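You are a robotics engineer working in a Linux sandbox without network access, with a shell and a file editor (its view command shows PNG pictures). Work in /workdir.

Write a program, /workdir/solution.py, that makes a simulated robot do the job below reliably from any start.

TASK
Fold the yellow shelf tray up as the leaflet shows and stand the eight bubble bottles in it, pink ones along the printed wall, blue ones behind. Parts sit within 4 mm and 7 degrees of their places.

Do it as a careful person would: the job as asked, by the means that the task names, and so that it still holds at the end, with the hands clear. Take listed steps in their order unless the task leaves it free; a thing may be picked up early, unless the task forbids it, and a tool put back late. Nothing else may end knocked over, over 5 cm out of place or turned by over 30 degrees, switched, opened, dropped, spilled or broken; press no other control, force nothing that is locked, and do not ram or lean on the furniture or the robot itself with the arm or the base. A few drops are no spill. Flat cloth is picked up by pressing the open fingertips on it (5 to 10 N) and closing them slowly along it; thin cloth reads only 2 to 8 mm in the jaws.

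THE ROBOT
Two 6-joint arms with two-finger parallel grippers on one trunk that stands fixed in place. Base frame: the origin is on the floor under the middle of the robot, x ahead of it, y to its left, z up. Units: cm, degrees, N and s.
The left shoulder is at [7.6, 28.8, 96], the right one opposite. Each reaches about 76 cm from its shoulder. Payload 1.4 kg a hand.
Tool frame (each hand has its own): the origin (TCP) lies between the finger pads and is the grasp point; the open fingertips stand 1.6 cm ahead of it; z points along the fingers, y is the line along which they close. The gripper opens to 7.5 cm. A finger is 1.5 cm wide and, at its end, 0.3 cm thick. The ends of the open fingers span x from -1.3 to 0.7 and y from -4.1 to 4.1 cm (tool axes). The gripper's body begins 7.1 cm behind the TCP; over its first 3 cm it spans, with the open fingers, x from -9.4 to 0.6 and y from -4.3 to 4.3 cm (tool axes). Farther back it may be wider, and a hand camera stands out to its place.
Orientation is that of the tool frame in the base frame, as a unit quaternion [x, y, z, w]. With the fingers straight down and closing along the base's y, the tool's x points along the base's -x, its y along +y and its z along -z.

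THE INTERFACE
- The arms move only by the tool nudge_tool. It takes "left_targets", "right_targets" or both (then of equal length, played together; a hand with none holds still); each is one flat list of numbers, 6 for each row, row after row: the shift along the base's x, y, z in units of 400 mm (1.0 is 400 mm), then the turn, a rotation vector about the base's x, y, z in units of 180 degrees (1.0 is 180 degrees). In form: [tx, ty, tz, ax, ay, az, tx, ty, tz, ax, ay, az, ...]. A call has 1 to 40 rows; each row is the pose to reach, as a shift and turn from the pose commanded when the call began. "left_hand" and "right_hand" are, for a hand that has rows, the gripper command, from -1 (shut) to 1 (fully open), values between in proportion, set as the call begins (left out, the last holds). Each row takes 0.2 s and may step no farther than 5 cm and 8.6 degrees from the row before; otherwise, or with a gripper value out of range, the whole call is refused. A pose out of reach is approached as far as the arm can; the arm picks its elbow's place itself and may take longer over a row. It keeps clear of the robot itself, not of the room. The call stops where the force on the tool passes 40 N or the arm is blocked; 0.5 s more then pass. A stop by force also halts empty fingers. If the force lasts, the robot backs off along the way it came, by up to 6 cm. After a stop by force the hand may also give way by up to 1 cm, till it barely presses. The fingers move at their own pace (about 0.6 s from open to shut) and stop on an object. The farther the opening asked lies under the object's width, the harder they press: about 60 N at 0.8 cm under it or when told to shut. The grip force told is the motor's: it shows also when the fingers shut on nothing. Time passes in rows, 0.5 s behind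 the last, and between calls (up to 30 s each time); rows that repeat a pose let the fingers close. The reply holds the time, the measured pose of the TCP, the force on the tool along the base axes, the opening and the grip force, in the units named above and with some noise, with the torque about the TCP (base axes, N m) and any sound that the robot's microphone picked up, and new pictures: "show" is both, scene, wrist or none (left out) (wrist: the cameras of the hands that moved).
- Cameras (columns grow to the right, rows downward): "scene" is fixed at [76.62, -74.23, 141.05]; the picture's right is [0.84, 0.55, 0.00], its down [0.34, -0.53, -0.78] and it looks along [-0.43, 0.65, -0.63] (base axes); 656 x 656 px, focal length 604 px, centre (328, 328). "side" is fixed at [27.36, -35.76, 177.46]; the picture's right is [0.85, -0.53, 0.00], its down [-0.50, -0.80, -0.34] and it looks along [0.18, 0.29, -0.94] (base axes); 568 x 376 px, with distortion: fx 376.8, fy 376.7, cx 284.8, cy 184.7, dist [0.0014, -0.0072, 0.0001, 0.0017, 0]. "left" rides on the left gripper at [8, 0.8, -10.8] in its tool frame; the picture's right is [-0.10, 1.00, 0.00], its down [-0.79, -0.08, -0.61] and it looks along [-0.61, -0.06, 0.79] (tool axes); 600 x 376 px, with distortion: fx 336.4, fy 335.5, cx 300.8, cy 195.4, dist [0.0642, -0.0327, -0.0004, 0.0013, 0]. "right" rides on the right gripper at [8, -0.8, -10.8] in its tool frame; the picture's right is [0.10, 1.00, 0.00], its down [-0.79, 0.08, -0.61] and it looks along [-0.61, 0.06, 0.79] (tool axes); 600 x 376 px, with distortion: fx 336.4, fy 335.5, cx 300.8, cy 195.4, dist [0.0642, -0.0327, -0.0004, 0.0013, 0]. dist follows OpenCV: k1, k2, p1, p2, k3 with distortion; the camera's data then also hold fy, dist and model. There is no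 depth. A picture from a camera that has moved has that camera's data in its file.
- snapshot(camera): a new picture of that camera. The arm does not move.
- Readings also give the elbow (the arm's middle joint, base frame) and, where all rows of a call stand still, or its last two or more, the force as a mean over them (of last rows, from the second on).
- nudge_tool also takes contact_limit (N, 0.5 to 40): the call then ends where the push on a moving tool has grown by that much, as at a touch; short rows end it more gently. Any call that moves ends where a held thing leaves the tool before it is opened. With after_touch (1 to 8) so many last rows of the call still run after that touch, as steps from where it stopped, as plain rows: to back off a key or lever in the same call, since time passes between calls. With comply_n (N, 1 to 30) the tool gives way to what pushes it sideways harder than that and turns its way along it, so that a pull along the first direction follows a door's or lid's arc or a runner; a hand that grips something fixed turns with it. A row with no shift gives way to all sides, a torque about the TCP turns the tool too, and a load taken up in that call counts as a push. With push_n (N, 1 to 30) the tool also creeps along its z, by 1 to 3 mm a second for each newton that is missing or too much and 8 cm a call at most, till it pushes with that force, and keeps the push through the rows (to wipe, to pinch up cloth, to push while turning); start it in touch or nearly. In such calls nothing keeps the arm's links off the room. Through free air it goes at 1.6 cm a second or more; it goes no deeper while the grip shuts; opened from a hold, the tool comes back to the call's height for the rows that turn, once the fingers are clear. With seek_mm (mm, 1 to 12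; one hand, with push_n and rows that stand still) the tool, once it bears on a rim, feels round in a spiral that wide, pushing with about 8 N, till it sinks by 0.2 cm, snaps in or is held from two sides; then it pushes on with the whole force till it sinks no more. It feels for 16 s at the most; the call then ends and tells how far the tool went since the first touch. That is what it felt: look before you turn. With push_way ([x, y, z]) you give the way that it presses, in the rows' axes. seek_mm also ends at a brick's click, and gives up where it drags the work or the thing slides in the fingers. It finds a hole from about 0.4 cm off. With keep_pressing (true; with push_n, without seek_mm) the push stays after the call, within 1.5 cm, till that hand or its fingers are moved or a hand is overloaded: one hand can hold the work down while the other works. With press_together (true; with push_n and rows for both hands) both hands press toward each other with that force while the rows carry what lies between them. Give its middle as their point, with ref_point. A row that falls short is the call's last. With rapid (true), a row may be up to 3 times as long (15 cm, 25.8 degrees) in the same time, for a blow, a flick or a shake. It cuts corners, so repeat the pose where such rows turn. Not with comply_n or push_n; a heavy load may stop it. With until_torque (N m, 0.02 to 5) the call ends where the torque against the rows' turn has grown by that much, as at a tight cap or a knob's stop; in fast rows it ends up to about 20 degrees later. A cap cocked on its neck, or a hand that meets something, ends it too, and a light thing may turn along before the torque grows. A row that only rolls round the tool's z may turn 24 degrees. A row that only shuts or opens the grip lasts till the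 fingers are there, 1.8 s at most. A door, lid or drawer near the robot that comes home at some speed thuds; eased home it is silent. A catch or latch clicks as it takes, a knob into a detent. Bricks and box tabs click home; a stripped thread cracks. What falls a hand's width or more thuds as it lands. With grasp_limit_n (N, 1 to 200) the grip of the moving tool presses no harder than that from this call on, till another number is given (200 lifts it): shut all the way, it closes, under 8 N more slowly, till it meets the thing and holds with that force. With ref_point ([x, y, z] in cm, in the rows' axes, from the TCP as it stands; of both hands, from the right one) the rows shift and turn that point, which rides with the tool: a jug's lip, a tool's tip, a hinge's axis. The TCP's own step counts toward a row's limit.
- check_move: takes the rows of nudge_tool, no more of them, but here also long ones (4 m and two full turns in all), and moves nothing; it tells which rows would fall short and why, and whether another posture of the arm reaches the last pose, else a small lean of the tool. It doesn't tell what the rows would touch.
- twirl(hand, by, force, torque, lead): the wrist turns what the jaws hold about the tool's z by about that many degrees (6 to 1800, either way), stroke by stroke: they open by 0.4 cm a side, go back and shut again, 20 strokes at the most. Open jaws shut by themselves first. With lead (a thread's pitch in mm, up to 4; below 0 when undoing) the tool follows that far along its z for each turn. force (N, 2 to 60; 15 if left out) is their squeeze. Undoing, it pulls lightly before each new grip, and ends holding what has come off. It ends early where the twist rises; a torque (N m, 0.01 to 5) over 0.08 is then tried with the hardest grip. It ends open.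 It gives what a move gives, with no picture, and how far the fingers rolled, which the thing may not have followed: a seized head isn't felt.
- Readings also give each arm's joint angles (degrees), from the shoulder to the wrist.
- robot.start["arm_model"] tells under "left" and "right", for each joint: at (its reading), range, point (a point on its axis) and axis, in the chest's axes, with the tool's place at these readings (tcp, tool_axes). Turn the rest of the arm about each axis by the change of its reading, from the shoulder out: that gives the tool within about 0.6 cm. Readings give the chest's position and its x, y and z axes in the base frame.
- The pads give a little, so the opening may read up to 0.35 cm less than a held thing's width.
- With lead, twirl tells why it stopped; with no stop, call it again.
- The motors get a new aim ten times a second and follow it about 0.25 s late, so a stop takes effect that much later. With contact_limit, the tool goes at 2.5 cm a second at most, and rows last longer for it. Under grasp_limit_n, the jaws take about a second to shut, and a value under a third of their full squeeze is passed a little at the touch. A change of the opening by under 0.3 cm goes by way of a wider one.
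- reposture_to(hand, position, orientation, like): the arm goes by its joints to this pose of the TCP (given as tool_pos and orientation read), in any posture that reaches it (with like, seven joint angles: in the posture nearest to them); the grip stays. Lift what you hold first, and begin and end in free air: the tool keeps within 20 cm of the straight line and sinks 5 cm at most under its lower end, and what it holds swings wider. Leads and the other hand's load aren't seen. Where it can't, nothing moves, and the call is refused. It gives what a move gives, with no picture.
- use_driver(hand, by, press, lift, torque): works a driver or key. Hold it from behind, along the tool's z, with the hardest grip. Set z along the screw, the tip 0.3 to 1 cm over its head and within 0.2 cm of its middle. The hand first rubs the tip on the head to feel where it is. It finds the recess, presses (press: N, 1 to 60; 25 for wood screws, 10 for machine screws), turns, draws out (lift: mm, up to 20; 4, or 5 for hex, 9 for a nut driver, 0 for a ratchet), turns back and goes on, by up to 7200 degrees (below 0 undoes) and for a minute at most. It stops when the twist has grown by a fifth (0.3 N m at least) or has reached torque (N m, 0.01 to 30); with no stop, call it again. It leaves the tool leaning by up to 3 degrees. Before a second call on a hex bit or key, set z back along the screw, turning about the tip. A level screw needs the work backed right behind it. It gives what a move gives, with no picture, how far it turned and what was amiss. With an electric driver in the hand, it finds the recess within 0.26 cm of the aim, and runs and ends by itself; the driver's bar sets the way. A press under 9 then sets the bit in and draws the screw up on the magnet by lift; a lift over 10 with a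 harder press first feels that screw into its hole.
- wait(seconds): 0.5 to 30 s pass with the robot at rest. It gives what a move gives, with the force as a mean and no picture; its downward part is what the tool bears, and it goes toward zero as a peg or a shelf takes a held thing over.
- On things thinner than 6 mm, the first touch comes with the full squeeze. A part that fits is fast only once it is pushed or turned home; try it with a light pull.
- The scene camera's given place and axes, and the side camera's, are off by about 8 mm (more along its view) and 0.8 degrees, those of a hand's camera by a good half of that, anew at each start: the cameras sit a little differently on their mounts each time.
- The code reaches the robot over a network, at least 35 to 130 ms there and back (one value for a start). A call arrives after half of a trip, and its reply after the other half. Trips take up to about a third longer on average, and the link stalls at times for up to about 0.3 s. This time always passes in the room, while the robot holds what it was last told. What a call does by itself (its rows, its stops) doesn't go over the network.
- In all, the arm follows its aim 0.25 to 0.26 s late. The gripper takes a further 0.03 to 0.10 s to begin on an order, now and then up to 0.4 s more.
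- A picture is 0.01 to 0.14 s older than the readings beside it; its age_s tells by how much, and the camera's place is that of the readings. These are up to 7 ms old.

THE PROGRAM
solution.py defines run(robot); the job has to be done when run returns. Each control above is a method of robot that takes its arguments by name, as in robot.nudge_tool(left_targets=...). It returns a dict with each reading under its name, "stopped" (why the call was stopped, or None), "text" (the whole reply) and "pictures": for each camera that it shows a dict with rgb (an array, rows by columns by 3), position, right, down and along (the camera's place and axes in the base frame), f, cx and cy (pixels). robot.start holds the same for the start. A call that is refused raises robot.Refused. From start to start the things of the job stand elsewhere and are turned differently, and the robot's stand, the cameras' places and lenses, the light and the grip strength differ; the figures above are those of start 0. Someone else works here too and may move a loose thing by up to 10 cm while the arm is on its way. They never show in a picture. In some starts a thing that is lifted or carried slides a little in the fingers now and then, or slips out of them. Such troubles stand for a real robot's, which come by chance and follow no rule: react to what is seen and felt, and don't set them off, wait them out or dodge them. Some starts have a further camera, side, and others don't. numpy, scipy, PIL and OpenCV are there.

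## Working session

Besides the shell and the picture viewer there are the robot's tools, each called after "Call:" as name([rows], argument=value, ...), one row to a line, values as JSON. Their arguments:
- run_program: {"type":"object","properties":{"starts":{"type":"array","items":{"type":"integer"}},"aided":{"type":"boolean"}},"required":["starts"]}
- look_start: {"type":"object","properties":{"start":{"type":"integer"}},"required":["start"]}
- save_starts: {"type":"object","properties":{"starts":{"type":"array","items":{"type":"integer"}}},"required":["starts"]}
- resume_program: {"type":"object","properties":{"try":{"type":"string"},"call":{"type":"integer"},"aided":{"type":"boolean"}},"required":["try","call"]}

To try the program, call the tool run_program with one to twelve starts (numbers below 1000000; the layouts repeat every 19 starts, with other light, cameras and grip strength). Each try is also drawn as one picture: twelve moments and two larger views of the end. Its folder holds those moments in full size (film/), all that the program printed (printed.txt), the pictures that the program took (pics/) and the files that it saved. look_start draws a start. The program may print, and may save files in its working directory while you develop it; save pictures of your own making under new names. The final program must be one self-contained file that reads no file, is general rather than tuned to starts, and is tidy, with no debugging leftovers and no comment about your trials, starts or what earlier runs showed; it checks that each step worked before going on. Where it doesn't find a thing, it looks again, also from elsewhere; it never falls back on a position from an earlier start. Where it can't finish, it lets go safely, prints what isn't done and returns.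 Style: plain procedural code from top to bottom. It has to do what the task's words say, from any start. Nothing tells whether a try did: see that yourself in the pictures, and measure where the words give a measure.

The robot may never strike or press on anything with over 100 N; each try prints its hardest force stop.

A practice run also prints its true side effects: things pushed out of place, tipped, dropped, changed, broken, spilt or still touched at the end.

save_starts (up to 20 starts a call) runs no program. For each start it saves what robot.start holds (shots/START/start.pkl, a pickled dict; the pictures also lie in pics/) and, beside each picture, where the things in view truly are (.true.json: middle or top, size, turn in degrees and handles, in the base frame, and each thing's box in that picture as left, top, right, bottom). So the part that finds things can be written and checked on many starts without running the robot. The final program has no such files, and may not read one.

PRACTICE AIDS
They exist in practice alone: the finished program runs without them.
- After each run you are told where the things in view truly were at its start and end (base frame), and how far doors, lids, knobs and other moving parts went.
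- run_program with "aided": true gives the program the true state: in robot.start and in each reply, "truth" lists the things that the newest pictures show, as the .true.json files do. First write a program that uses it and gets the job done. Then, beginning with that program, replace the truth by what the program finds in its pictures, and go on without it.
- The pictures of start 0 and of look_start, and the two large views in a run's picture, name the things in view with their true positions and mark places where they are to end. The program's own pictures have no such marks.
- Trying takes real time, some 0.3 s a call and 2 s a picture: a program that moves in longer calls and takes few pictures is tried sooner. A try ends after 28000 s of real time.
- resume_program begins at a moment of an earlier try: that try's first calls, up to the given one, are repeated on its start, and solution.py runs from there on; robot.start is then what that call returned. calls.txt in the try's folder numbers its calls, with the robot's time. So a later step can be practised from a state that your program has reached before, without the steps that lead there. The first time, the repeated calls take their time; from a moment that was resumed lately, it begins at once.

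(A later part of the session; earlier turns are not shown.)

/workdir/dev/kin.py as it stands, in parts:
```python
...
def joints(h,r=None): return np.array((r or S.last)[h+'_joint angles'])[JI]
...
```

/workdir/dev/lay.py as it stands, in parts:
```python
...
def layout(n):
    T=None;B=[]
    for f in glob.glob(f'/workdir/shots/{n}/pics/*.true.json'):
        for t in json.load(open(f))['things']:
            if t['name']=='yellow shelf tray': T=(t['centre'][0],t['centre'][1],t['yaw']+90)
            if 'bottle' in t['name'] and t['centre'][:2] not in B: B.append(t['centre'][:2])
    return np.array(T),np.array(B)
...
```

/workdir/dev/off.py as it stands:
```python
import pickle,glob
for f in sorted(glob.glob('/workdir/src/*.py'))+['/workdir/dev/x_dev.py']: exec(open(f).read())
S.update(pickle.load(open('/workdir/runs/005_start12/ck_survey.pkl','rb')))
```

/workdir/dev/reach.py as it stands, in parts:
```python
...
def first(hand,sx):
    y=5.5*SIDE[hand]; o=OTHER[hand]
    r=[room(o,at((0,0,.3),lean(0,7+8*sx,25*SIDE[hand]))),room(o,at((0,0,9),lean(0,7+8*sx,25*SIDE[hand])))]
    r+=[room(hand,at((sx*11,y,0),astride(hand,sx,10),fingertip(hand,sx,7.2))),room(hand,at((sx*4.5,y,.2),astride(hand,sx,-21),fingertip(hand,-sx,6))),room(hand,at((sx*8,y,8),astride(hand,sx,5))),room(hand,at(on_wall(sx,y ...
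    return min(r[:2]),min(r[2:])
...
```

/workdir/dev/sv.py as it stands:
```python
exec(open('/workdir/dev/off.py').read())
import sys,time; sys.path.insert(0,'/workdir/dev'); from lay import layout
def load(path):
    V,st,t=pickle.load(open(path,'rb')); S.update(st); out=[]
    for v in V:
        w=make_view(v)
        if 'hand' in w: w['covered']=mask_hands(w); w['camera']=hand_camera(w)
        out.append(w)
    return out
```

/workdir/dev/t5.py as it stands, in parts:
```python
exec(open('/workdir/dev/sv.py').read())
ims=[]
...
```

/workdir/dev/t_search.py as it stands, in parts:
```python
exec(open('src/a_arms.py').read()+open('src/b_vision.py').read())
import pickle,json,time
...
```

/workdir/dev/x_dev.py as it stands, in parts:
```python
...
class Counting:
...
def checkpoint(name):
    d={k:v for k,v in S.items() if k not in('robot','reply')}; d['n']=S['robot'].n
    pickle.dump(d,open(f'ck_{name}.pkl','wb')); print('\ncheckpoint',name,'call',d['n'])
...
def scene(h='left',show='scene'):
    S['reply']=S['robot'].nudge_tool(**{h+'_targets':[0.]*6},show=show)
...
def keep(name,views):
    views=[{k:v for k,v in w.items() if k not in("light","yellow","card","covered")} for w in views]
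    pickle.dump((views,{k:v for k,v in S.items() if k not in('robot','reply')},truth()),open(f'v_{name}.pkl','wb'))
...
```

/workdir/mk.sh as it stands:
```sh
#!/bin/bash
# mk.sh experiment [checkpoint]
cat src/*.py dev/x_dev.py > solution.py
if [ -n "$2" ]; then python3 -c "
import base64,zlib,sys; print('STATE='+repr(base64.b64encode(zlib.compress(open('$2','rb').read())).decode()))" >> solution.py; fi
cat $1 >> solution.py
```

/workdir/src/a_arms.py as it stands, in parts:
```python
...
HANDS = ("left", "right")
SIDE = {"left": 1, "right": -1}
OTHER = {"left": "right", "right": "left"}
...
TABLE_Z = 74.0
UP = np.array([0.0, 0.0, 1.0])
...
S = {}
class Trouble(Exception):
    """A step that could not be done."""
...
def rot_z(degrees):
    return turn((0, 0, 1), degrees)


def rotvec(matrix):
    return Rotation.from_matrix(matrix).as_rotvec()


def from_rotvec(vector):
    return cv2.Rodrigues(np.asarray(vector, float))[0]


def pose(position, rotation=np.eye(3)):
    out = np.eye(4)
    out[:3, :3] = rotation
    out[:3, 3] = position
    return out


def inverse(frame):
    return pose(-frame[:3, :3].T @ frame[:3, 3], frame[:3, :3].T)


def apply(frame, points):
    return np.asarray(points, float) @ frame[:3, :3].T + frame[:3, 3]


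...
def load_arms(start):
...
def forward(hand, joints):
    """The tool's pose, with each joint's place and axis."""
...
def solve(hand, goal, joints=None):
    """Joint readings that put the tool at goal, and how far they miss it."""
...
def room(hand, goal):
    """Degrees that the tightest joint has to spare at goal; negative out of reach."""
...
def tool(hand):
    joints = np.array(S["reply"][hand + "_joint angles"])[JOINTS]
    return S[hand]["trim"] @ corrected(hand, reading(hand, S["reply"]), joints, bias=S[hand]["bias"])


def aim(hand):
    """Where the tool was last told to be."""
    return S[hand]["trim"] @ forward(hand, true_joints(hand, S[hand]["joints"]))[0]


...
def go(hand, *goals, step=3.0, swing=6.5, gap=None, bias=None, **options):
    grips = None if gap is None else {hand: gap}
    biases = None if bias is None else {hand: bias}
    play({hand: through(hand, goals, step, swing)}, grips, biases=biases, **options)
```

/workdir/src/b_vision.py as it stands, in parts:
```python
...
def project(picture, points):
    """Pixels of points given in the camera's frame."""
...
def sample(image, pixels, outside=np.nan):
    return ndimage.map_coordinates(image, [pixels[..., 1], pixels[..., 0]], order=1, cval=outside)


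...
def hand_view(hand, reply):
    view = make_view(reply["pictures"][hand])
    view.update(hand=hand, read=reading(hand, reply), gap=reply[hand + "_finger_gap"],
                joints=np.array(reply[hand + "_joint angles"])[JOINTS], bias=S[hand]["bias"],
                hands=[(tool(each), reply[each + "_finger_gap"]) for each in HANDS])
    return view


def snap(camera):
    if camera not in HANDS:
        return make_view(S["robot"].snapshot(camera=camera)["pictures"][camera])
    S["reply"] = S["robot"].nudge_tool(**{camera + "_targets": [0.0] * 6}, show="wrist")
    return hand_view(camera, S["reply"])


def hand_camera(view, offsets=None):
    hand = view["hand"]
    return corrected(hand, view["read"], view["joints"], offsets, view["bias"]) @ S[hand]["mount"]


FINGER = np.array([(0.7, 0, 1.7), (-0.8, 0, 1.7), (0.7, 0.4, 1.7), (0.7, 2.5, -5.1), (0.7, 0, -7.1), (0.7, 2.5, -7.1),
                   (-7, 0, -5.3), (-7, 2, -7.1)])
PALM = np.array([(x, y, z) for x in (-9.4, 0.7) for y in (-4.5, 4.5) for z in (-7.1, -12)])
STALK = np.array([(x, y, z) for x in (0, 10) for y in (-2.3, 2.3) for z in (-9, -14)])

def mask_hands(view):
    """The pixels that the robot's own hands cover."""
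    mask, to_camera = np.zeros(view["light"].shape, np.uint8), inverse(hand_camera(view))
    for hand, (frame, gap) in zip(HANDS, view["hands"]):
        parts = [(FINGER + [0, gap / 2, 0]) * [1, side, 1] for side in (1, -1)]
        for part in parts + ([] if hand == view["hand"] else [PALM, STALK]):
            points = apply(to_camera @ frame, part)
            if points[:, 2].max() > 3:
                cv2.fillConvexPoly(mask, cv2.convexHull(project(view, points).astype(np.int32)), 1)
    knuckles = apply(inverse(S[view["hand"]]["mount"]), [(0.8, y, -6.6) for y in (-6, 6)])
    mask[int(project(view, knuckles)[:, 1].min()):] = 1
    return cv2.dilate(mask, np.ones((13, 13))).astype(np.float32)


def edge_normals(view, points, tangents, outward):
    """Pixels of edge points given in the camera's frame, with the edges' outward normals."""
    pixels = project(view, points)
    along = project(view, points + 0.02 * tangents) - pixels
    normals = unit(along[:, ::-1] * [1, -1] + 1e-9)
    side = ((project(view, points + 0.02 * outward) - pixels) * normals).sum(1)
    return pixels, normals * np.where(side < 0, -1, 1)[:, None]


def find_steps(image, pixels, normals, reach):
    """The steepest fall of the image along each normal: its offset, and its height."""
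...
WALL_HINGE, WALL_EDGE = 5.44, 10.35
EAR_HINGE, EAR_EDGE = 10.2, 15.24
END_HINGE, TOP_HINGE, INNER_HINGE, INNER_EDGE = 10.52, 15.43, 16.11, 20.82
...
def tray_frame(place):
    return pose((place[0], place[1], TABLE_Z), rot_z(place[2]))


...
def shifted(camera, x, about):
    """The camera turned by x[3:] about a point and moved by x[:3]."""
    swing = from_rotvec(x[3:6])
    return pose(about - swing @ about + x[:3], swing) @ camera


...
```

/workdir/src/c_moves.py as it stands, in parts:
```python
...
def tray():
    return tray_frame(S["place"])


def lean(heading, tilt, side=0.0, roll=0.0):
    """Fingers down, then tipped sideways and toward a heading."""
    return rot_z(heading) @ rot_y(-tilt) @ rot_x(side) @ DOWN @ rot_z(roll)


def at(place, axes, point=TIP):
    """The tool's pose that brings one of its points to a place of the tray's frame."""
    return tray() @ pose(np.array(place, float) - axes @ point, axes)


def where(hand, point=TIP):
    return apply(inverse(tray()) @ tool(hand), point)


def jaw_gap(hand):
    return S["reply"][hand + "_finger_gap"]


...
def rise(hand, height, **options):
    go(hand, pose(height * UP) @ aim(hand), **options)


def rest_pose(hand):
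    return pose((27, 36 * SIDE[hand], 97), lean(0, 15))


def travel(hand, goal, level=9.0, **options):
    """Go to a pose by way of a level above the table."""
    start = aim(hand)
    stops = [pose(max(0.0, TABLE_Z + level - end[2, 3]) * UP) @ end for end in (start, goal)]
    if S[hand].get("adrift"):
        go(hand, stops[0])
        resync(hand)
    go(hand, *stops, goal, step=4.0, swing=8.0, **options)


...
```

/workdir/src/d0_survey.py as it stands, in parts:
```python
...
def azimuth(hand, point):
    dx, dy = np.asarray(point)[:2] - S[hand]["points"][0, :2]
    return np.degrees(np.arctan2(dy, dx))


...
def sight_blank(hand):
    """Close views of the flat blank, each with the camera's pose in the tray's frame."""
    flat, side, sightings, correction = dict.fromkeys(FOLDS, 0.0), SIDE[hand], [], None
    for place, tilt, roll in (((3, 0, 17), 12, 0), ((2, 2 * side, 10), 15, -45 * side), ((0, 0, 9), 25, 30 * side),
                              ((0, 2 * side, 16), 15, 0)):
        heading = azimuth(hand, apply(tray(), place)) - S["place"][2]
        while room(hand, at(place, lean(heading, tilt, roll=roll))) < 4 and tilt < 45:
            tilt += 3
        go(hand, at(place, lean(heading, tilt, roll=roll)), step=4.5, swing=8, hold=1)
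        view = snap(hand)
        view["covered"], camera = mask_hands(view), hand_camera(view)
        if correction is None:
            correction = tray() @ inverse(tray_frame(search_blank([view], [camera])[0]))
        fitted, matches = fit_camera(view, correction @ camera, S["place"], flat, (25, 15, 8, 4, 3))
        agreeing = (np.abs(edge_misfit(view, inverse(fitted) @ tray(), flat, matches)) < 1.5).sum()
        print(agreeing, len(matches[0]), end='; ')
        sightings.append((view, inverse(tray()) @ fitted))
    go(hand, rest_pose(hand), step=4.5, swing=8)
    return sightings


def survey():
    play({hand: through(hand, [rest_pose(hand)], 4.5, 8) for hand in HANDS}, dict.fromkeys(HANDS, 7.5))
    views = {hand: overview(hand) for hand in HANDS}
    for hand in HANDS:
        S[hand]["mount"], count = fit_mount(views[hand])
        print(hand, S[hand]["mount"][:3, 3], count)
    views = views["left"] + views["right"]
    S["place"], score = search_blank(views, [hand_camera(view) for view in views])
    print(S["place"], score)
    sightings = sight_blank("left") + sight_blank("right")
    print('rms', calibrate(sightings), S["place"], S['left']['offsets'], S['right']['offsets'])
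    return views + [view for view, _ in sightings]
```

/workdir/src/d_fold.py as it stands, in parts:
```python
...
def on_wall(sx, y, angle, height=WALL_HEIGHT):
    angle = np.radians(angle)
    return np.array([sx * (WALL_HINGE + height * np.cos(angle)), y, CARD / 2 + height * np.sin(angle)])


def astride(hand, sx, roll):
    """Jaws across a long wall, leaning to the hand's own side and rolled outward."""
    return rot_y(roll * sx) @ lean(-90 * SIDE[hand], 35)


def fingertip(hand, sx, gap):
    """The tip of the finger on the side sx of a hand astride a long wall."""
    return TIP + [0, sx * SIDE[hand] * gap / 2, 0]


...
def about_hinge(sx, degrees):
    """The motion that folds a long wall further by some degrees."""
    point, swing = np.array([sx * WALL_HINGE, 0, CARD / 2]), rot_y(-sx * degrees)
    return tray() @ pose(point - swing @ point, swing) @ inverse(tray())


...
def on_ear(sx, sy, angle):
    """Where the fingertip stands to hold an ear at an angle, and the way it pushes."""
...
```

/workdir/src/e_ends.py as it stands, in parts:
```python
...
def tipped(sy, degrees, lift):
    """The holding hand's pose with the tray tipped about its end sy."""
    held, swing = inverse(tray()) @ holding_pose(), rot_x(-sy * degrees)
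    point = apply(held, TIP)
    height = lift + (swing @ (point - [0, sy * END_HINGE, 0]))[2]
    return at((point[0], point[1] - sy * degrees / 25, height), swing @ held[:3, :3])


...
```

View /workdir/pics/a.png

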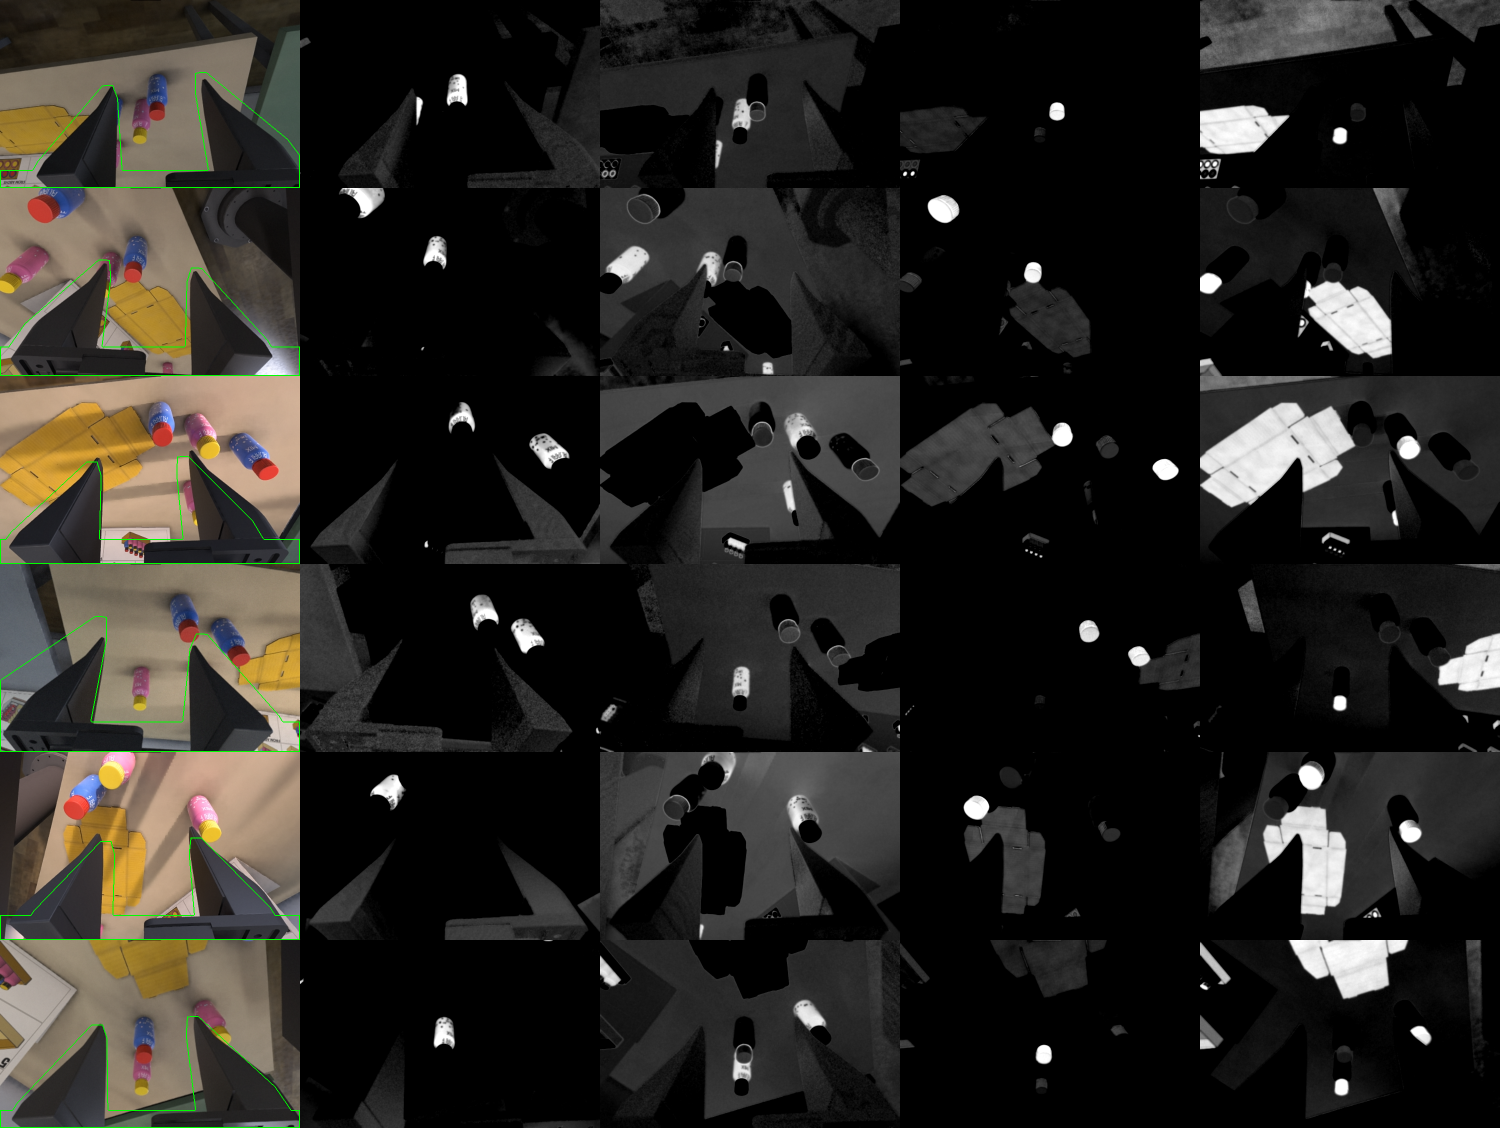

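```bash
cd /workdir && python3 - <<'E'
s=open('src/b_vision.py').read()
a=s.index('def mask_hands'); b=s.index('def edge_normals')
s=s[:a]+'''def mask_hands(view):
    """The pixels that the robot's own hands cover."""
    mask, own = np.zeros(view["light"].shape, np.uint8), inverse(S[view["hand"]]["mount"])
    other, other_gap = view["other"]
    for frame, gap, parts in ((own, view["gap"], []), (inverse(hand_camera(view)) @ other, other_gap, [PALM, STALK])):
        for part in parts + [(FINGER + [0, gap / 2, 0]) * [1, side, 1] for side in (1, -1)]:
            points = apply(frame, part)
            if points[:, 2].max() > 3:
                cv2.fillConvexPoly(mask, cv2.convexHull(project(view, points).astype(np.int32)), 1)
    mask[int(project(view, apply(own, [(0.8, -6, -6.6), (0.8, 6, -6.6)]))[:, 1].min()):] = 1
    return cv2.dilate(mask, np.ones((13, 13))).astype(np.float32)


'''+s[b:]
s=s.replace('''hands=[(tool(each), reply[each + "_finger_gap"]) for each in HANDS])''','''other=(tool(OTHER[hand]), reply[OTHER[hand] + "_finger_gap"]))''')
open('src/b_vision.py','w').write(s)
s=open('dev/sv.py').read()
s=s.replace("        if 'hand' in w:","        if 'hands' in w: w['other']=w['hands'][w['hand']=='left']\n        if 'hand' in w:")
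open('dev/sv.py','w').write(s)
E
cat > src/b_w_table.py <<'E'


# ---------------------------------------------------------------- the table and the bottles on it

CELL = 0.5
GRID = np.stack(np.meshgrid(np.arange(6, 80, CELL), np.arange(-72, 72, CELL), [TABLE_Z], indexing="ij"), -1)[:, :, 0]
BODY_RADIUS, CAP_RADIUS, BOTTLE_HEIGHT = 2.15, 1.45, 11.8
CAP_COLOUR = {"blue": "red", "pink": "yellow"}
VIVID = 0.27


def seen_at(view, image, points, outside=0.0):
    """An image's values where points of the base frame fall in it."""
    points = apply(inverse(hand_camera(view)), points)
    pixels = project(view, points)
    return np.where((points[..., 2] > 3) & (sample(view["covered"], pixels, 1) < 0.5), sample(image, pixels, outside), outside)


def off_blank(points):
    """How far points lie outside the flat blank."""
    x, y = np.moveaxis(np.abs(apply(inverse(tray_frame(S["place"])), points)[..., :2]), -1, 0)
    return np.minimum(np.maximum(x - WALL_EDGE, y - EAR_EDGE), np.maximum(x - WALL_HINGE, y - INNER_EDGE))


def map_table(views, bottles):
    """For each grid point, the distance to the table's edge or to a thing that is not part of the job."""
    votes, outside = np.zeros(GRID.shape[:2]), off_blank(GRID)
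    for hand in HANDS:
        tints = []
        for view in (view for view in views if view["hand"] == hand):
            red, green, blue = np.moveaxis(np.log(cv2.GaussianBlur(view["rgb"].astype(np.float32), (0, 0), 1.5) + 2), -1, 0)
            hidden = cv2.dilate(np.max([view[name] for name in ("blue", "pink", "red")], 0), np.ones((7, 7))) > VIVID
            tints.append([seen_at(view, np.where(hidden, np.nan, tint), GRID, np.nan)
                          for tint in (red - blue, 2 * green - red - blue)])
        tints = np.moveaxis(tints, 1, -1)
        around = tints[:, (outside > 1.5) & (outside < 7)].reshape(-1, 2)
        stray = np.linalg.norm(tints - np.nanmedian(around, 0), axis=-1)
        votes += (stray < 0.09).sum(0) - 0.7 * (stray >= 0.09).sum(0)
    free = (votes > 0) | (outside < 0.8)
    for bottle in bottles:
        free |= np.linalg.norm(GRID - bottle["at"], axis=-1) < BODY_RADIUS + 1.5
    labels, _ = ndimage.label(~free)
    free |= np.bincount(labels.ravel())[labels] < 20 / CELL ** 2
    labels, _ = ndimage.label(ndimage.binary_opening(free, iterations=3))
    return ndimage.distance_transform_edt(labels == labels.flat[outside.argmin()]) * CELL


def clearance(points):
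    cells = (np.asarray(points)[..., :2] - GRID[0, 0, :2]) / CELL
    return sample(S["clearance"], cells[..., ::-1], 0)


def bottle_votes(view, colour, points):
    """How well a bottle standing at each point agrees with a picture, from -1 to 1."""
    hidden = np.max([view[name] for name in ("blue", "pink", "red")], 0) > VIVID
    shares = []
    for name, heights in ((colour, (0.8, 2.5, 4.5, 6.5)), (CAP_COLOUR[colour], (10.5, 11.6))):
        image = np.where(cv2.dilate(view[name], np.ones((3, 3))) > VIVID, 1.0, hidden - 1.0)
        shares.append(np.mean([seen_at(view, image, points + height * UP) for height in heights], 0))
    return 0.2 * np.sum(shares, 0) + 0.6 * np.min(shares, 0)


def bottle_outline(frame):
    """Points of the outline of a bottle posed in a camera's frame: places, tangents, outward ways, on the cap."""
    eye, rows = inverse(frame)[:3, 3], []
    facing = np.degrees(np.arctan2(eye[1], eye[0]))
    for radius, heights, rim_height, rim_turn in ((BODY_RADIUS, np.linspace(1, 6.6, 8), 0.35, 0),
                                                  (CAP_RADIUS, (10.0, 10.6, 11.2), BOTTLE_HEIGHT - 0.05, 180)):
        grazing = np.degrees(np.arccos(min(1.0, radius / np.hypot(*eye[:2]))))
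        for way in (rot_z(facing + side * grazing)[:, 0] for side in (1, -1)):
            rows += [[*(radius * way + height * UP), *UP, *way, rim_turn] for height in heights]
        for way in (rot_z(facing + rim_turn + share * grazing)[:, 0] for share in np.linspace(-0.75, 0.75, 7)):
            outward = way + np.sign(rim_turn - 90) * UP
            rows.append([*((radius - 0.05) * way + rim_height * UP), *np.cross(UP, way), *outward, rim_turn])
    rows = np.array(rows)
    return rows[:, :3], rows[:, 3:6], rows[:, 6:9], rows[:, 9] > 0


def match_bottle(view, frame, colour, reach):
    """Pair the outline of a bottle posed in the camera's frame with the picture's."""
    points, tangents, outward, on_cap = bottle_outline(frame)
    pixels, normals = edge_normals(view, apply(frame, points), tangents @ frame[:3, :3].T, outward @ frame[:3, :3].T)
    found, good = pixels.copy(), np.zeros(len(points), bool)
    for part, name in ((~on_cap, colour), (on_cap, CAP_COLOUR[colour])):
        image = np.minimum(cv2.morphologyEx(view[name], cv2.MORPH_CLOSE, np.ones((5, 5))), 0.45)
        offset, height = find_steps(np.maximum(image, 0), pixels[part], normals[part], reach)
        found[part] += offset[:, None] * normals[part]
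        good[part] = (height > 0.1) & (sample(image, found[part] - 2.5 * normals[part], 0) > VIVID)
    good &= sample(view["covered"], found, 1) < 0.5
    return points[good], found[good], normals[good]


def fit_bottle(views, cameras, colour, frame, spread):
    """Refine a bottle's pose, each shift and turn within its spread; also gives how many edge points agree."""
    def posed(z):
        return shifted(frame, z * spread, apply(frame, (0, 0, BOTTLE_HEIGHT - 1)))

    def errors(z):
        return np.concatenate([((project(view, apply(inverse(camera) @ posed(z), points)) - found) * normals).sum(1)
                               for view, camera, (points, found, normals) in zip(views, cameras, matches)])

    z = np.zeros(6)
    for reach in (16, 10, 6, 4):
        matches = [match_bottle(view, inverse(camera) @ posed(z), colour, reach) for view, camera in zip(views, cameras)]
        z = least_squares(lambda z: np.r_[errors(z), z], z, loss="cauchy", f_scale=reach / 3, max_nfev=8).x
    return posed(z), (np.abs(errors(z)) < 2.5).sum()


def find_bottles(views, colour, count=4, allowed=True):
    """The upright bottles of a colour that the pictures show, the surest first."""
    votes = ndimage.gaussian_filter(sum(bottle_votes(view, colour, GRID) for view in views), 1.5) * allowed
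    bottles = []
    while len(bottles) < count and votes.max() > 0.3:
        point = GRID.reshape(-1, 3)[votes.argmax()]
        showing = [view for view in views if bottle_votes(view, colour, point[None])[0] > 0]
        cameras = [hand_camera(view) for view in showing]
        frame, agreeing = fit_bottle(showing, cameras, colour, pose(point), np.array([2, 2, 0.1, 0, 0, 0]))
        if agreeing >= 14:
            bottles.append({"colour": colour, "at": np.array([*frame[:2, 3], TABLE_Z]), 'dbg': (votes.max(), agreeing, len(showing))})
        votes[np.linalg.norm(GRID - point, axis=-1) < 4] = 0
    return bottles
E
cat > dev/t6.py <<'E'
exec(open('/workdir/dev/sv.py').read())
ims=[]
for d in sys.argv[1:]:
    n=int(d.split('start')[1].strip('/'))%19
    V=[v for v in load(f'{d}/v_survey.pkl') if 'hand' in v]; B=layout(n)[1]; t0=time.time(); bs=[]
    for c in CAP_COLOUR: bs+=find_bottles(V[:8],c,6)
    print(n,len(bs),' '.join('%s%.1f,%.1f(%.1f/%d/%d)'%(b['colour'][0],*(b['at'][:2]-B[np.linalg.norm(B-b['at'][:2],axis=1).argmin()]),*b['dbg']) for b in bs),'%.1fs'%(time.time()-t0))
    m=map_table(V,bs); im=cv2.applyColorMap(np.clip(m*12,0,255).astype('u1'),cv2.COLORMAP_VIRIDIS); im[m==0]=0; im[np.abs(off_blank(GRID))<.25]=255
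    for b in bs: im[np.linalg.norm(GRID-b['at'],axis=-1)<2.15]=(255,0,0) if b['colour']=='blue' else (200,100,255)
    im=cv2.resize(im[::-1,::-1],None,fx=1.4,fy=1.4); cv2.putText(im,str(n),(3,16),0,.6,(0,255,0),2); ims.append(im)
while len(ims)%4: ims.append(ims[0]*0)
cv2.imwrite('pics/a.png',np.vstack([np.hstack(ims[i:i+4]) for i in range(0,len(ims),4)]))
E
python3 dev/t6.py runs/090_start{5,7,17}
```

```text
5 8 b-0.2,-0.2(2.9/120/4) b-0.6,0.0(1.6/46/2) b-1.8,-0.8(1.6/54/3) b-1.3,-1.0(0.7/33/2) p-1.1,-0.5(2.6/76/4) p-1.0,-0.8(2.1/85/4) p-0.0,-0.3(1.6/73/3) p-0.5,-0.1(1.5/55/3) 1.0s
7 8 b1.1,0.3(1.8/63/3) b0.8,0.7(1.8/76/4) b-1.0,1.3(1.7/52/3) b-1.6,1.5(0.8/36/1) p1.7,1.1(2.4/105/5) p-0.9,1.7(1.2/41/3) p0.8,1.1(1.2/54/4) p-1.2,1.4(0.7/32/2) 1.0s
17 8 b0.1,0.3(3.1/114/4) b0.2,-0.2(2.5/109/4) b0.1,0.8(2.5/92/4) b0.4,-0.4(0.9/35/2) p0.2,0.4(4.0/118/5) p0.4,-0.2(2.3/89/5) p0.2,0.5(1.2/60/3) p0.6,-0.4(1.0/40/3) 1.1s
```

View /workdir/pics/a.png

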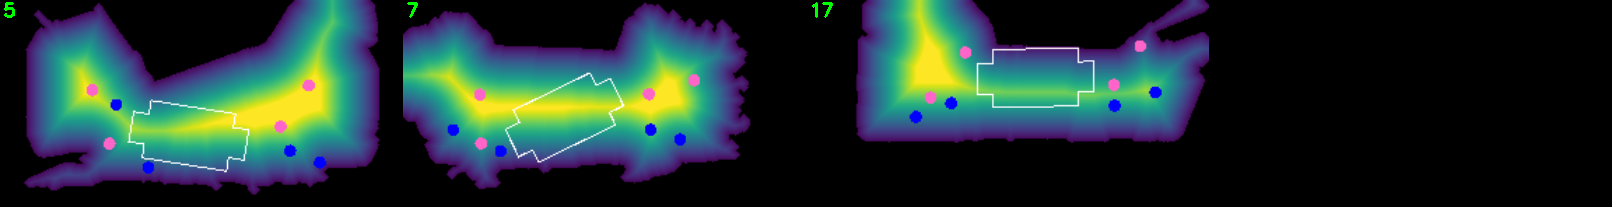

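```bash
cd /workdir && cat > dev/t7.py <<'E'
exec(open('/workdir/dev/sv.py').read())
ims=[]
for d in sys.argv[2:]:
    n=int(d.split('start')[1].strip('/'))
    V=[v for v in load(f'{d}/v_survey.pkl') if 'hand' in v]; bs=[]
    for c in CAP_COLOUR: bs+=find_bottles(V[:8],c,4)
    m=map_table(V,bs); k=float(sys.argv[1])
    st=np.array([[seen_at(v,v['rgb'][...,c].astype('f4'),GRID,np.nan) for c in (2,1,0)] for v in V])
    im=np.nan_to_num(np.nanmedian(st,0)).transpose(1,2,0).astype('u1'); im=cv2.resize(im,None,fx=k,fy=k); mm=cv2.resize(m,None,fx=k,fy=k)
    im[(mm>0.01)&(mm<.7)]=(0,255,0); im[np.abs(mm-6)<.2]=(0,130,0)
    for b in bs: cv2.circle(im,tuple(int(x) for x in ((b['at'][:2]-GRID[0,0,:2])/CELL*k)[::-1]),int(4.3*k),(255,0,0) if b['colour']=='blue' else (200,0,255),2)
    im=im[::-1,::-1].copy(); cv2.putText(im,f'{n} {len(bs)}',(3,16),0,.6,(0,255,0),2); ims.append(im)
C=int(1650//ims[0].shape[1])
while len(ims)%C: ims.append(ims[0]*0)
cv2.imwrite('pics/a.png',np.vstack([np.hstack(ims[i:i+C]) for i in range(0,len(ims),C)]))
E
python3 -W ignore dev/t7.py 1.9 runs/090_start{5,7,17}
```

```text
(no output)
```

View /workdir/pics/a.png

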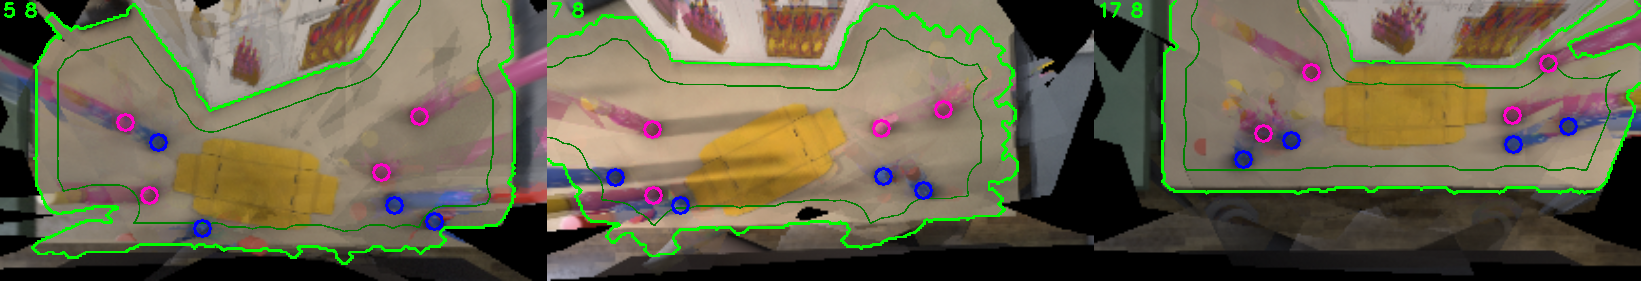

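```bash
cd /workdir && cat > dev/reach2.py <<'E'
exec(open('/workdir/dev/off.py').read())
for h in HANDS: S[h]['offsets']=np.array([0,0,0,0,0,0,1.])
def wall(hand,sx):
    y=5.5*SIDE[hand]; o=OTHER[hand]
    return min(room(o,at((0,0,.3),lean(0,7+8*sx,25*SIDE[hand]))),room(o,at((0,0,9),lean(0,7+8*sx,25*SIDE[hand]))),room(hand,at((sx*11,y,0),astride(hand,sx,10),fingertip(hand,sx,7.2))),room(hand,at((sx*4.5,y,.2),astride(hand,sx,-21),fingertip(hand,-sx,6))),room(hand,at((sx*8,y,8),astride(hand,sx,5))))
def bend(hand,sx,A=146):
    g=at(on_wall(sx,5.5*SIDE[hand],90,2),astride(hand,sx,0)); return min(room(hand,about_hinge(sx,a-90)@g) for a in (82,A))
def tip(holder,yy=4):
    sy=-SIDE[holder]; S['holder']=(holder,-1); S['angles']['wall',-1]=83
    S['grasp']=inverse(tray())@at(on_wall(-1,yy*SIDE[holder],90,2),astride(holder,-1,0))
    return min(room(holder,tipped(sy,a,.7)) for a in (0,30,58))
def ears(hand):
    S['angles']['wall',-1]=S['angles']['wall',1]=82; r=[]
    for sx in (1,-1):
        ax=lean(0,15+5*sx,-15*SIDE[hand]); r+=[room(hand,at(on_ear(sx,SIDE[hand],a)[0]+[0,0,z],ax)) for a,z in ((-30,7),(-30,0),(145,0))]
        r+=[room(OTHER[hand],at(on_wall(sx,-4*SIDE[hand],82,z),astride(OTHER[hand],sx,8))) for z in (2,8)]
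    return min(r+[room(hand,at((-3, 13 * SIDE[hand], 14), lean(0, 2, -12 * SIDE[hand])))])
def ends(hand):
    sy=SIDE[hand]
    P=[((-2,sy*22,1.2),lean(0,10,-15*sy)),((-2,sy*12,8),lean(0,10,-20*sy)),((-2,sy*10,3.3),lean(0,10)),((-2,sy*12,4),lean(-sy*20,8,sy*18)),((0,sy*10,4.5),lean(-sy*77,0,sy*33)),((0,sy*10,11),lean(-sy*77,0,sy*33))]
    return min([room(hand,at(*p)) for p in P]+[room(OTHER[hand],at(on_wall(-1,-6.5*sy,89,2),astride(OTHER[hand],-1,1)))])
def table(name,f,ys,yaws):
    print(name,'  (rows x; groups y',ys,'; yaw',yaws,')')
    for x in (35,38,41,44):
        row=''
        for y in ys:
            for yaw in yaws:
                S['place']=np.array([x,y,yaw],float); row+='%4.0f'%f()
            row+='  |'
        print(x,row)
if __name__=='__main__':
    Y=(-20,-10,0,10)
    table('right front wall',lambda:wall('right',-1),(-5,0,5),Y); table('right front bend',lambda:bend('right',-1),(-5,0,5),Y)
    table('right back wall',lambda:wall('right',1),(-5,0,5),Y); table('right back bend',lambda:bend('right',1),(-5,0,5),Y)
    Y=(-10,0,10)
    table('left tips',lambda:tip('left'),(0,3.5,7),Y); table('right ears',lambda:ears('right'),(0,3.5),Y); table('right end',lambda:ends('right'),(0,3.5,7),Y)
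E
python3 dev/reach2.py
```

```text
right front wall   (rows x; groups y (-5, 0, 5) ; yaw (-20, -10, 0, 10) )
35   19  18  20  25  |  29  27  27  30  |  38  36  36  37  |
38   24  24  27  32  |  32  32  33  36  |  33  41  41  43  |
41   19  30  33  36  |  25  34  39  39  |  27  35  43  41  |
44   -1  19  32  30  |  14  26  36  33  |  19  29  38  34  |
right front bend   (rows x; groups y (-5, 0, 5) ; yaw (-20, -10, 0, 10) )
35   22  17   1  -8  |  26  23   3 -11  |  25  27   4 -12  |
38   28   9  -5 -12  |  26  14  -5  -9  |  25  19  -7 -14  |
41   20  -0 -16 -18  |  27   3  -8 -17  |  26   6 -10 -14  |
44   11 -10 -16 -19  |  19  -8 -14 -16  |  26  -6 -11 -10  |
right back wall   (rows x; groups y (-5, 0, 5) ; yaw (-20, -10, 0, 10) )
35   33  38  44  35  |  39  43  48  37  |  47  51  49  37  |
38   40  45  40  29  |  46  50  42  30  |  54  55  43  29  |
41   47  46  34  21  |  53  49  36  21  |  54  49  36   8  |
44   45  41  27   7  |  48  42  28  -1  |  49  42  18  -2  |
right back bend   (rows x; groups y (-5, 0, 5) ; yaw (-20, -10, 0, 10) )
35    3  -2  -2   1  |  16   8   5   7  |  28  19  14  14  |
38    6   2   3   9  |  17  11  10  13  |  28  21  18  19  |
41   11   8  10  16  |  20  16  15  19  |  30  24  22  23  |
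44   15  14  16  21  |  23  20  20  21  |  32  27  26  -0  |
left tips   (rows x; groups y (0, 3.5, 7) ; yaw (-10, 0, 10) )
35   15   9   3  |  20  14   9  |  24  18  14  |
38   14   7   1  |  19  13   7  |  24  18  12  |
41   13   5  -1  |  18  11   5  |  23  17  10  |
44   10   2  -5  |  16   9   1  |  22  15   8  |
right ears   (rows x; groups y (0, 3.5) ; yaw (-10, 0, 10) )
35   28  32  33  |  34  30  28  |
38   28  35  30  |  28  35  30  |
41   19  33  27  |  20  32  26  |
44   -0  25  22  |   6  25  21  |
right end   (rows x; groups y (0, 3.5, 7) ; yaw (-10, 0, 10) )
35   30  38  34  |  31  34  29  |  34  31  26  |
38   37  44  40  |  38  41  35  |  33  37  32  |
41   41  45  46  |  36  40  42  |  30  34  38  |
44   38  42  45  |  33  37  40  |  26  30  34  |
```

```bash
cd /workdir && python3 - <<'E'
s=open('src/b_w_table.py').read()
s=s.replace('''    labels, _ = ndimage.label(~free)
''','''    free[:int(np.median(ndimage.binary_opening(free, iterations=6)[:, np.abs(GRID[0, :, 1]) < 45].argmax(0)))] = False
    labels, _ = ndimage.label(~free)
''')
s=s.replace('''def off_blank(points):
    """How far points lie outside the flat blank."""
    x, y = np.moveaxis(np.abs(apply(inverse(tray_frame(S["place"])), points)[..., :2]), -1, 0)
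    return np.minimum(np.maximum(x - WALL_EDGE, y - EAR_EDGE), np.maximum(x - WALL_HINGE, y - INNER_EDGE))
''','''def outside_box(points, place, depth, width):
    """How far points lie outside a rectangle that reaches so far from the middle of a tray at place."""
    return (np.abs(apply(inverse(tray_frame(place)), points)[..., :2]) - (depth, width)).max(-1)


def off_blank(points):
    return np.minimum(outside_box(points, S["place"], WALL_EDGE, EAR_EDGE),
                      outside_box(points, S["place"], WALL_HINGE, INNER_EDGE))
''')
open('src/b_w_table.py','w').write(s)
s=open('src/c_moves.py').read()
s=s.replace('''def rest_pose(hand):''','''def settle(hand, goal, within=0.08):
    """Aim past a pose by as much as the soft arm stops short of it."""
    for _ in range(3):
        error = goal[:3, 3] - tool(hand)[:3, 3]
        if np.linalg.norm(error) < within:
            break
        go(hand, pose(aim(hand)[:3, 3] + np.clip(error, -0.8, 0.8), goal[:3, :3]), hold=1)


def rest_pose(hand):''')
s=s.replace('''    start = aim(hand)
    stops = [pose(max(0.0, TABLE_Z + level - end[2, 3]) * UP) @ end for end in (start, goal)]
''','''    start = aim(hand)
    if max(abs(start[1, 3]), abs(goal[1, 3])) > 27:
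        level = max(level, 16.0)
    stops = [pose(max(0.0, TABLE_Z + level - end[2, 3]) * UP) @ end for end in (start, goal)]
''')
open('src/c_moves.py','w').write(s)
s=open('src/d0_survey.py').read()
a=s.index('    for place, tilt, roll in'); b=s.index('        view = snap(hand)')
s=s[:a]+'''    heading = azimuth(hand, S["place"]) - S["place"][2]
    for ahead, height, tilt, roll in ((-2, 17, 8, 0), (1, 10, 15, -45 * side), (-1, 9, 22, 30 * side), (2, 15, 15, -15 * side)):
        for back in range(20):
            goal = at(rot_z(heading) @ [ahead - back, 0, height + min(0.5 * back, 4)], lean(heading, tilt, roll=roll))
            if room(hand, goal) > 4 and solve(hand, goal)[0][2] > 42:
                break
        go(hand, goal, step=4.5, swing=8, hold=1)
'''+s[b:]
s=s.replace('''    return views + [view for view, _ in sightings]''','''    S["bottles"] = find_bottles(views, "blue") + find_bottles(views, "pink")
    views += [view for view, _ in sightings]
    S["clearance"] = map_table(views, S["bottles"])
    return views''')
open('src/d0_survey.py','w').write(s)
E
cat > src/f_bottles.py <<'E'


# ---------------------------------------------------------------- bottles

CAP_HEIGHT, CAP_POINT = 10.7, np.array([-0.15, 0, 0.7])
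STANDING = np.array([2, 2, 0.1, 0, 0, 0])
DANGLING = np.array([0.3, 0.3, 0.3, 0.04, 0.04, 0])
OVER_BOTTLES = 13.3


def on_cap(point, axes, lift=0.0):
    """The tool's pose with its jaws round the cap of a bottle that stands at a point."""
    return pose(point + (CAP_HEIGHT + lift) * UP - axes @ CAP_POINT, axes)


def grip_plan(hand, source, target, headings=()):
    """The tool's axes for taking a bottle and for setting it down, and the room that they leave the joints."""
    def spare(point, heading, tilt):
        return min(room(hand, on_cap(point, lean(heading, tilt), lift)) for lift in (0, OVER_BOTTLES))

    plans, near = [], azimuth(hand, source)
    for tilt in (15, 10, 20, 5, 25, 0, 30, -5, 35):
        for far in (*headings, azimuth(hand, target)):
            plans.append((lean(near, tilt), lean(far, tilt), min(spare(source, near, tilt), spare(target, far, tilt))))
            if plans[-1][2] > 10:
                return plans[-1]
    return max(plans, key=lambda plan: plan[2])


def take_bottle(hand, bottle, axes):
    """Look at a bottle from close by and grip its cap; gives its pose in the tool's frame, or None."""
    hover = on_cap(bottle["at"], axes) @ pose(-5.5 * UP)
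    travel(hand, hover, level=16, gap=7.5, hold=1, grasp_limit_n=200)
    seen = find_bottles([snap(hand)], bottle["colour"], 1, np.linalg.norm(GRID - bottle["at"], axis=-1) < 3.5)
    btruth('hover', seen[0]['at'] if seen else bottle['at'])
    if not seen:
        return None
    bottle["at"] = seen[0]["at"]
    goal = on_cap(bottle["at"], axes)
    go(hand, goal @ pose(-3 * UP), goal, step=1.2, gap=5.5, hold=1)
    print('miss', tool(hand)[:3, 3] - goal[:3, 3], end=' ')
    settle(hand, goal, 0.15)
    print(tool(hand)[:3, 3] - goal[:3, 3], end=' ')
    go(hand, aim(hand), gap=0, hold=4)
    view = snap(hand)
    frame, agreeing = fit_bottle([view], [hand_camera(view)], bottle["colour"], pose(bottle["at"]), STANDING)
    print('gap', jaw_gap(hand), agreeing, apply(inverse(tool(hand)) @ frame, CAP_HEIGHT * UP)); btruth('grip', frame[:3, 3])
    if not 2.2 < jaw_gap(hand) < 3.4:
        go(hand, aim(hand), gap=6, hold=2)
        return None
    S[hand]["holds"] = True
    return inverse(tool(hand)) @ frame


def in_jaws(hand, view, colour, held):
    """Where the carried bottle sits in the tool's frame now."""
    frame, agreeing = fit_bottle([view], [hand_camera(view)], colour, tool(hand) @ held, DANGLING)
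    change = inverse(tool(hand) @ held) @ frame
    print('in jaws', agreeing, jaw_gap(hand), change[:3, 3], np.degrees(rotvec(change[:3, :3])), apply(change, CAP_HEIGHT * UP) - CAP_HEIGHT * UP); btruth('held', frame[:3, 3], frame)
    return inverse(tool(hand)) @ frame


def standing(point, axes, held):
    """The tool's pose, with about these axes, that stands the held bottle upright at a point."""
    tip = np.cross(axes @ held[:3, 2], UP)
    axes = from_rotvec(tip) @ axes
    return pose(point - axes @ held[:3, 3], axes)


def set_down(hand, point, axes, held):
    go(hand, standing(point + 0.7 * UP, axes, held), step=1.5, hold=1)
    settle(hand, standing(point + 0.7 * UP, axes, held))
    go(hand, pose(-0.85 * UP) @ aim(hand), step=0.3, hold=1)
    S[hand]["holds"] = False
    go(hand, aim(hand), gap=3.9, hold=3)
    go(hand, aim(hand) @ pose(-5.5 * UP), step=1.5)


def move_bottle(hand, bottle, target):
    source = bottle["at"]
    near, far, _ = grip_plan(hand, source, target)
    held = take_bottle(hand, bottle, near)
    if held is None:
        return False
    way = np.linspace(source, target, 30)
    gaps = [np.linalg.norm(way - other["at"], axis=1).min() for other in S["bottles"] if other is not bottle]
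    lift = 1.5 if min(gaps) > 6 else OVER_BOTTLES
    rise(hand, lift, step=2.0)
    go(hand, standing(target + lift * UP, far, held), step=2.5, hold=1)
    held = in_jaws(hand, snap(hand), bottle["colour"], held)
    set_down(hand, target, far, held)
    bottle["at"] = target
    scene(hand, 'wrist'); btruth('set', target)
    return True


def crowding(points):
    """How far points lie inside the room that the folding needs."""
    way = [outside_box(points, place, 16, 27) for place in np.linspace(S["place"], S["work"], 4)]
    return -np.min([*way, outside_box(points, S["work"], 17, 33)], 0)


def clear_room():
    """Move the bottles that stand where the hands will work farther out."""
    for _ in range(12):
        crowded = [bottle for bottle in S["bottles"] if crowding(bottle["at"]) > 0]
        if not crowded:
            return
        bottle = max(crowded, key=lambda bottle: abs(bottle["at"][1]))
        hand = "left" if bottle["at"][1] > 0 else "right"
        reach = np.linalg.norm(GRID[..., :2] - S[hand]["points"][0, :2], axis=-1)
        spacing = np.min([np.linalg.norm(GRID - other["at"], axis=-1) for other in S["bottles"] if other is not bottle], 0)
        margin = np.min([S["clearance"] - 6, spacing - 7.5, -crowding(GRID) - 2, reach - 24, 53 - reach,
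                         GRID[..., 1] * SIDE[hand]], 0)
        spot = GRID.reshape(-1, 3)[(np.minimum(margin, 0) - 0.01 * np.linalg.norm(GRID - bottle["at"], axis=-1)).argmax()]
        print('\nmove', bottle['colour'], bottle['at'][:2], spot[:2])
        if not move_bottle(hand, bottle, spot):
            raise Trouble("a bottle was not where it had been seen")
E
cat >> dev/x_dev.py <<'E'
def btruth(tag,p,frame=None):
    c=[t for t in S['reply'].get('truth',[]) if 'bottle' in t['name']]
    if not c: return
    t=min(c,key=lambda t:np.linalg.norm(np.array(t['centre'][:2])-p[:2]))
    mid=p+5.9*UP if frame is None else apply(frame,5.9*UP)
    print(f' <{tag}',mid-t['centre'],t['tilt'],end='> ')
def check(h,*goals):
    base=S[h]['command']; rows=[]; j=S[h]['joints']
    for g in goals:
        j,miss=solve(h,g); row=forward(h,j)[0]
        rows+=[float(v) for v in np.r_[(row[:3,3]-base[:3,3])/40,rotvec(row[:3,:3]@base[:3,:3].T)/np.pi]]
    return S['robot'].r.check_move(**{h+'_targets':rows})
E
cat > dev/e41.py <<'E'
@guard
def run(robot):
    S['robot']=Counting(robot); S['reply']=robot.start; S['clicks']=0; load_arms(robot.start)
    views=survey(); keep('survey',views); checkpoint('survey')
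    S['work']=np.array([41,0,0.]); clear_room()
    for h in HANDS: travel(h,rest_pose(h))
    checkpoint('clear')
    keepp=S['place']; h='right'
    for y,yaw in ((-10,0),(0,0),(10,0),(5,-17)):
        for x in range(40,29,-1):
            S['place']=np.array([x,y,yaw],float)
            r=check(h,at((-8,-5.5,8),astride(h,-1,5)),at((-11,-5.5,0),astride(h,-1,10),fingertip(h,-1,7.2)),at((-4.5,-5.5,.2),astride(h,-1,-21),fingertip(h,1,6)))
            if x==40 and y==-10: print(r.keys(),r['text'][:300])
            if 'short' in r['text'] and 'no row' not in r['text'].lower(): print(y,yaw,x,r['text'][:200]); break
E
./mk.sh dev/e41.py
```

```text
(no output)
```

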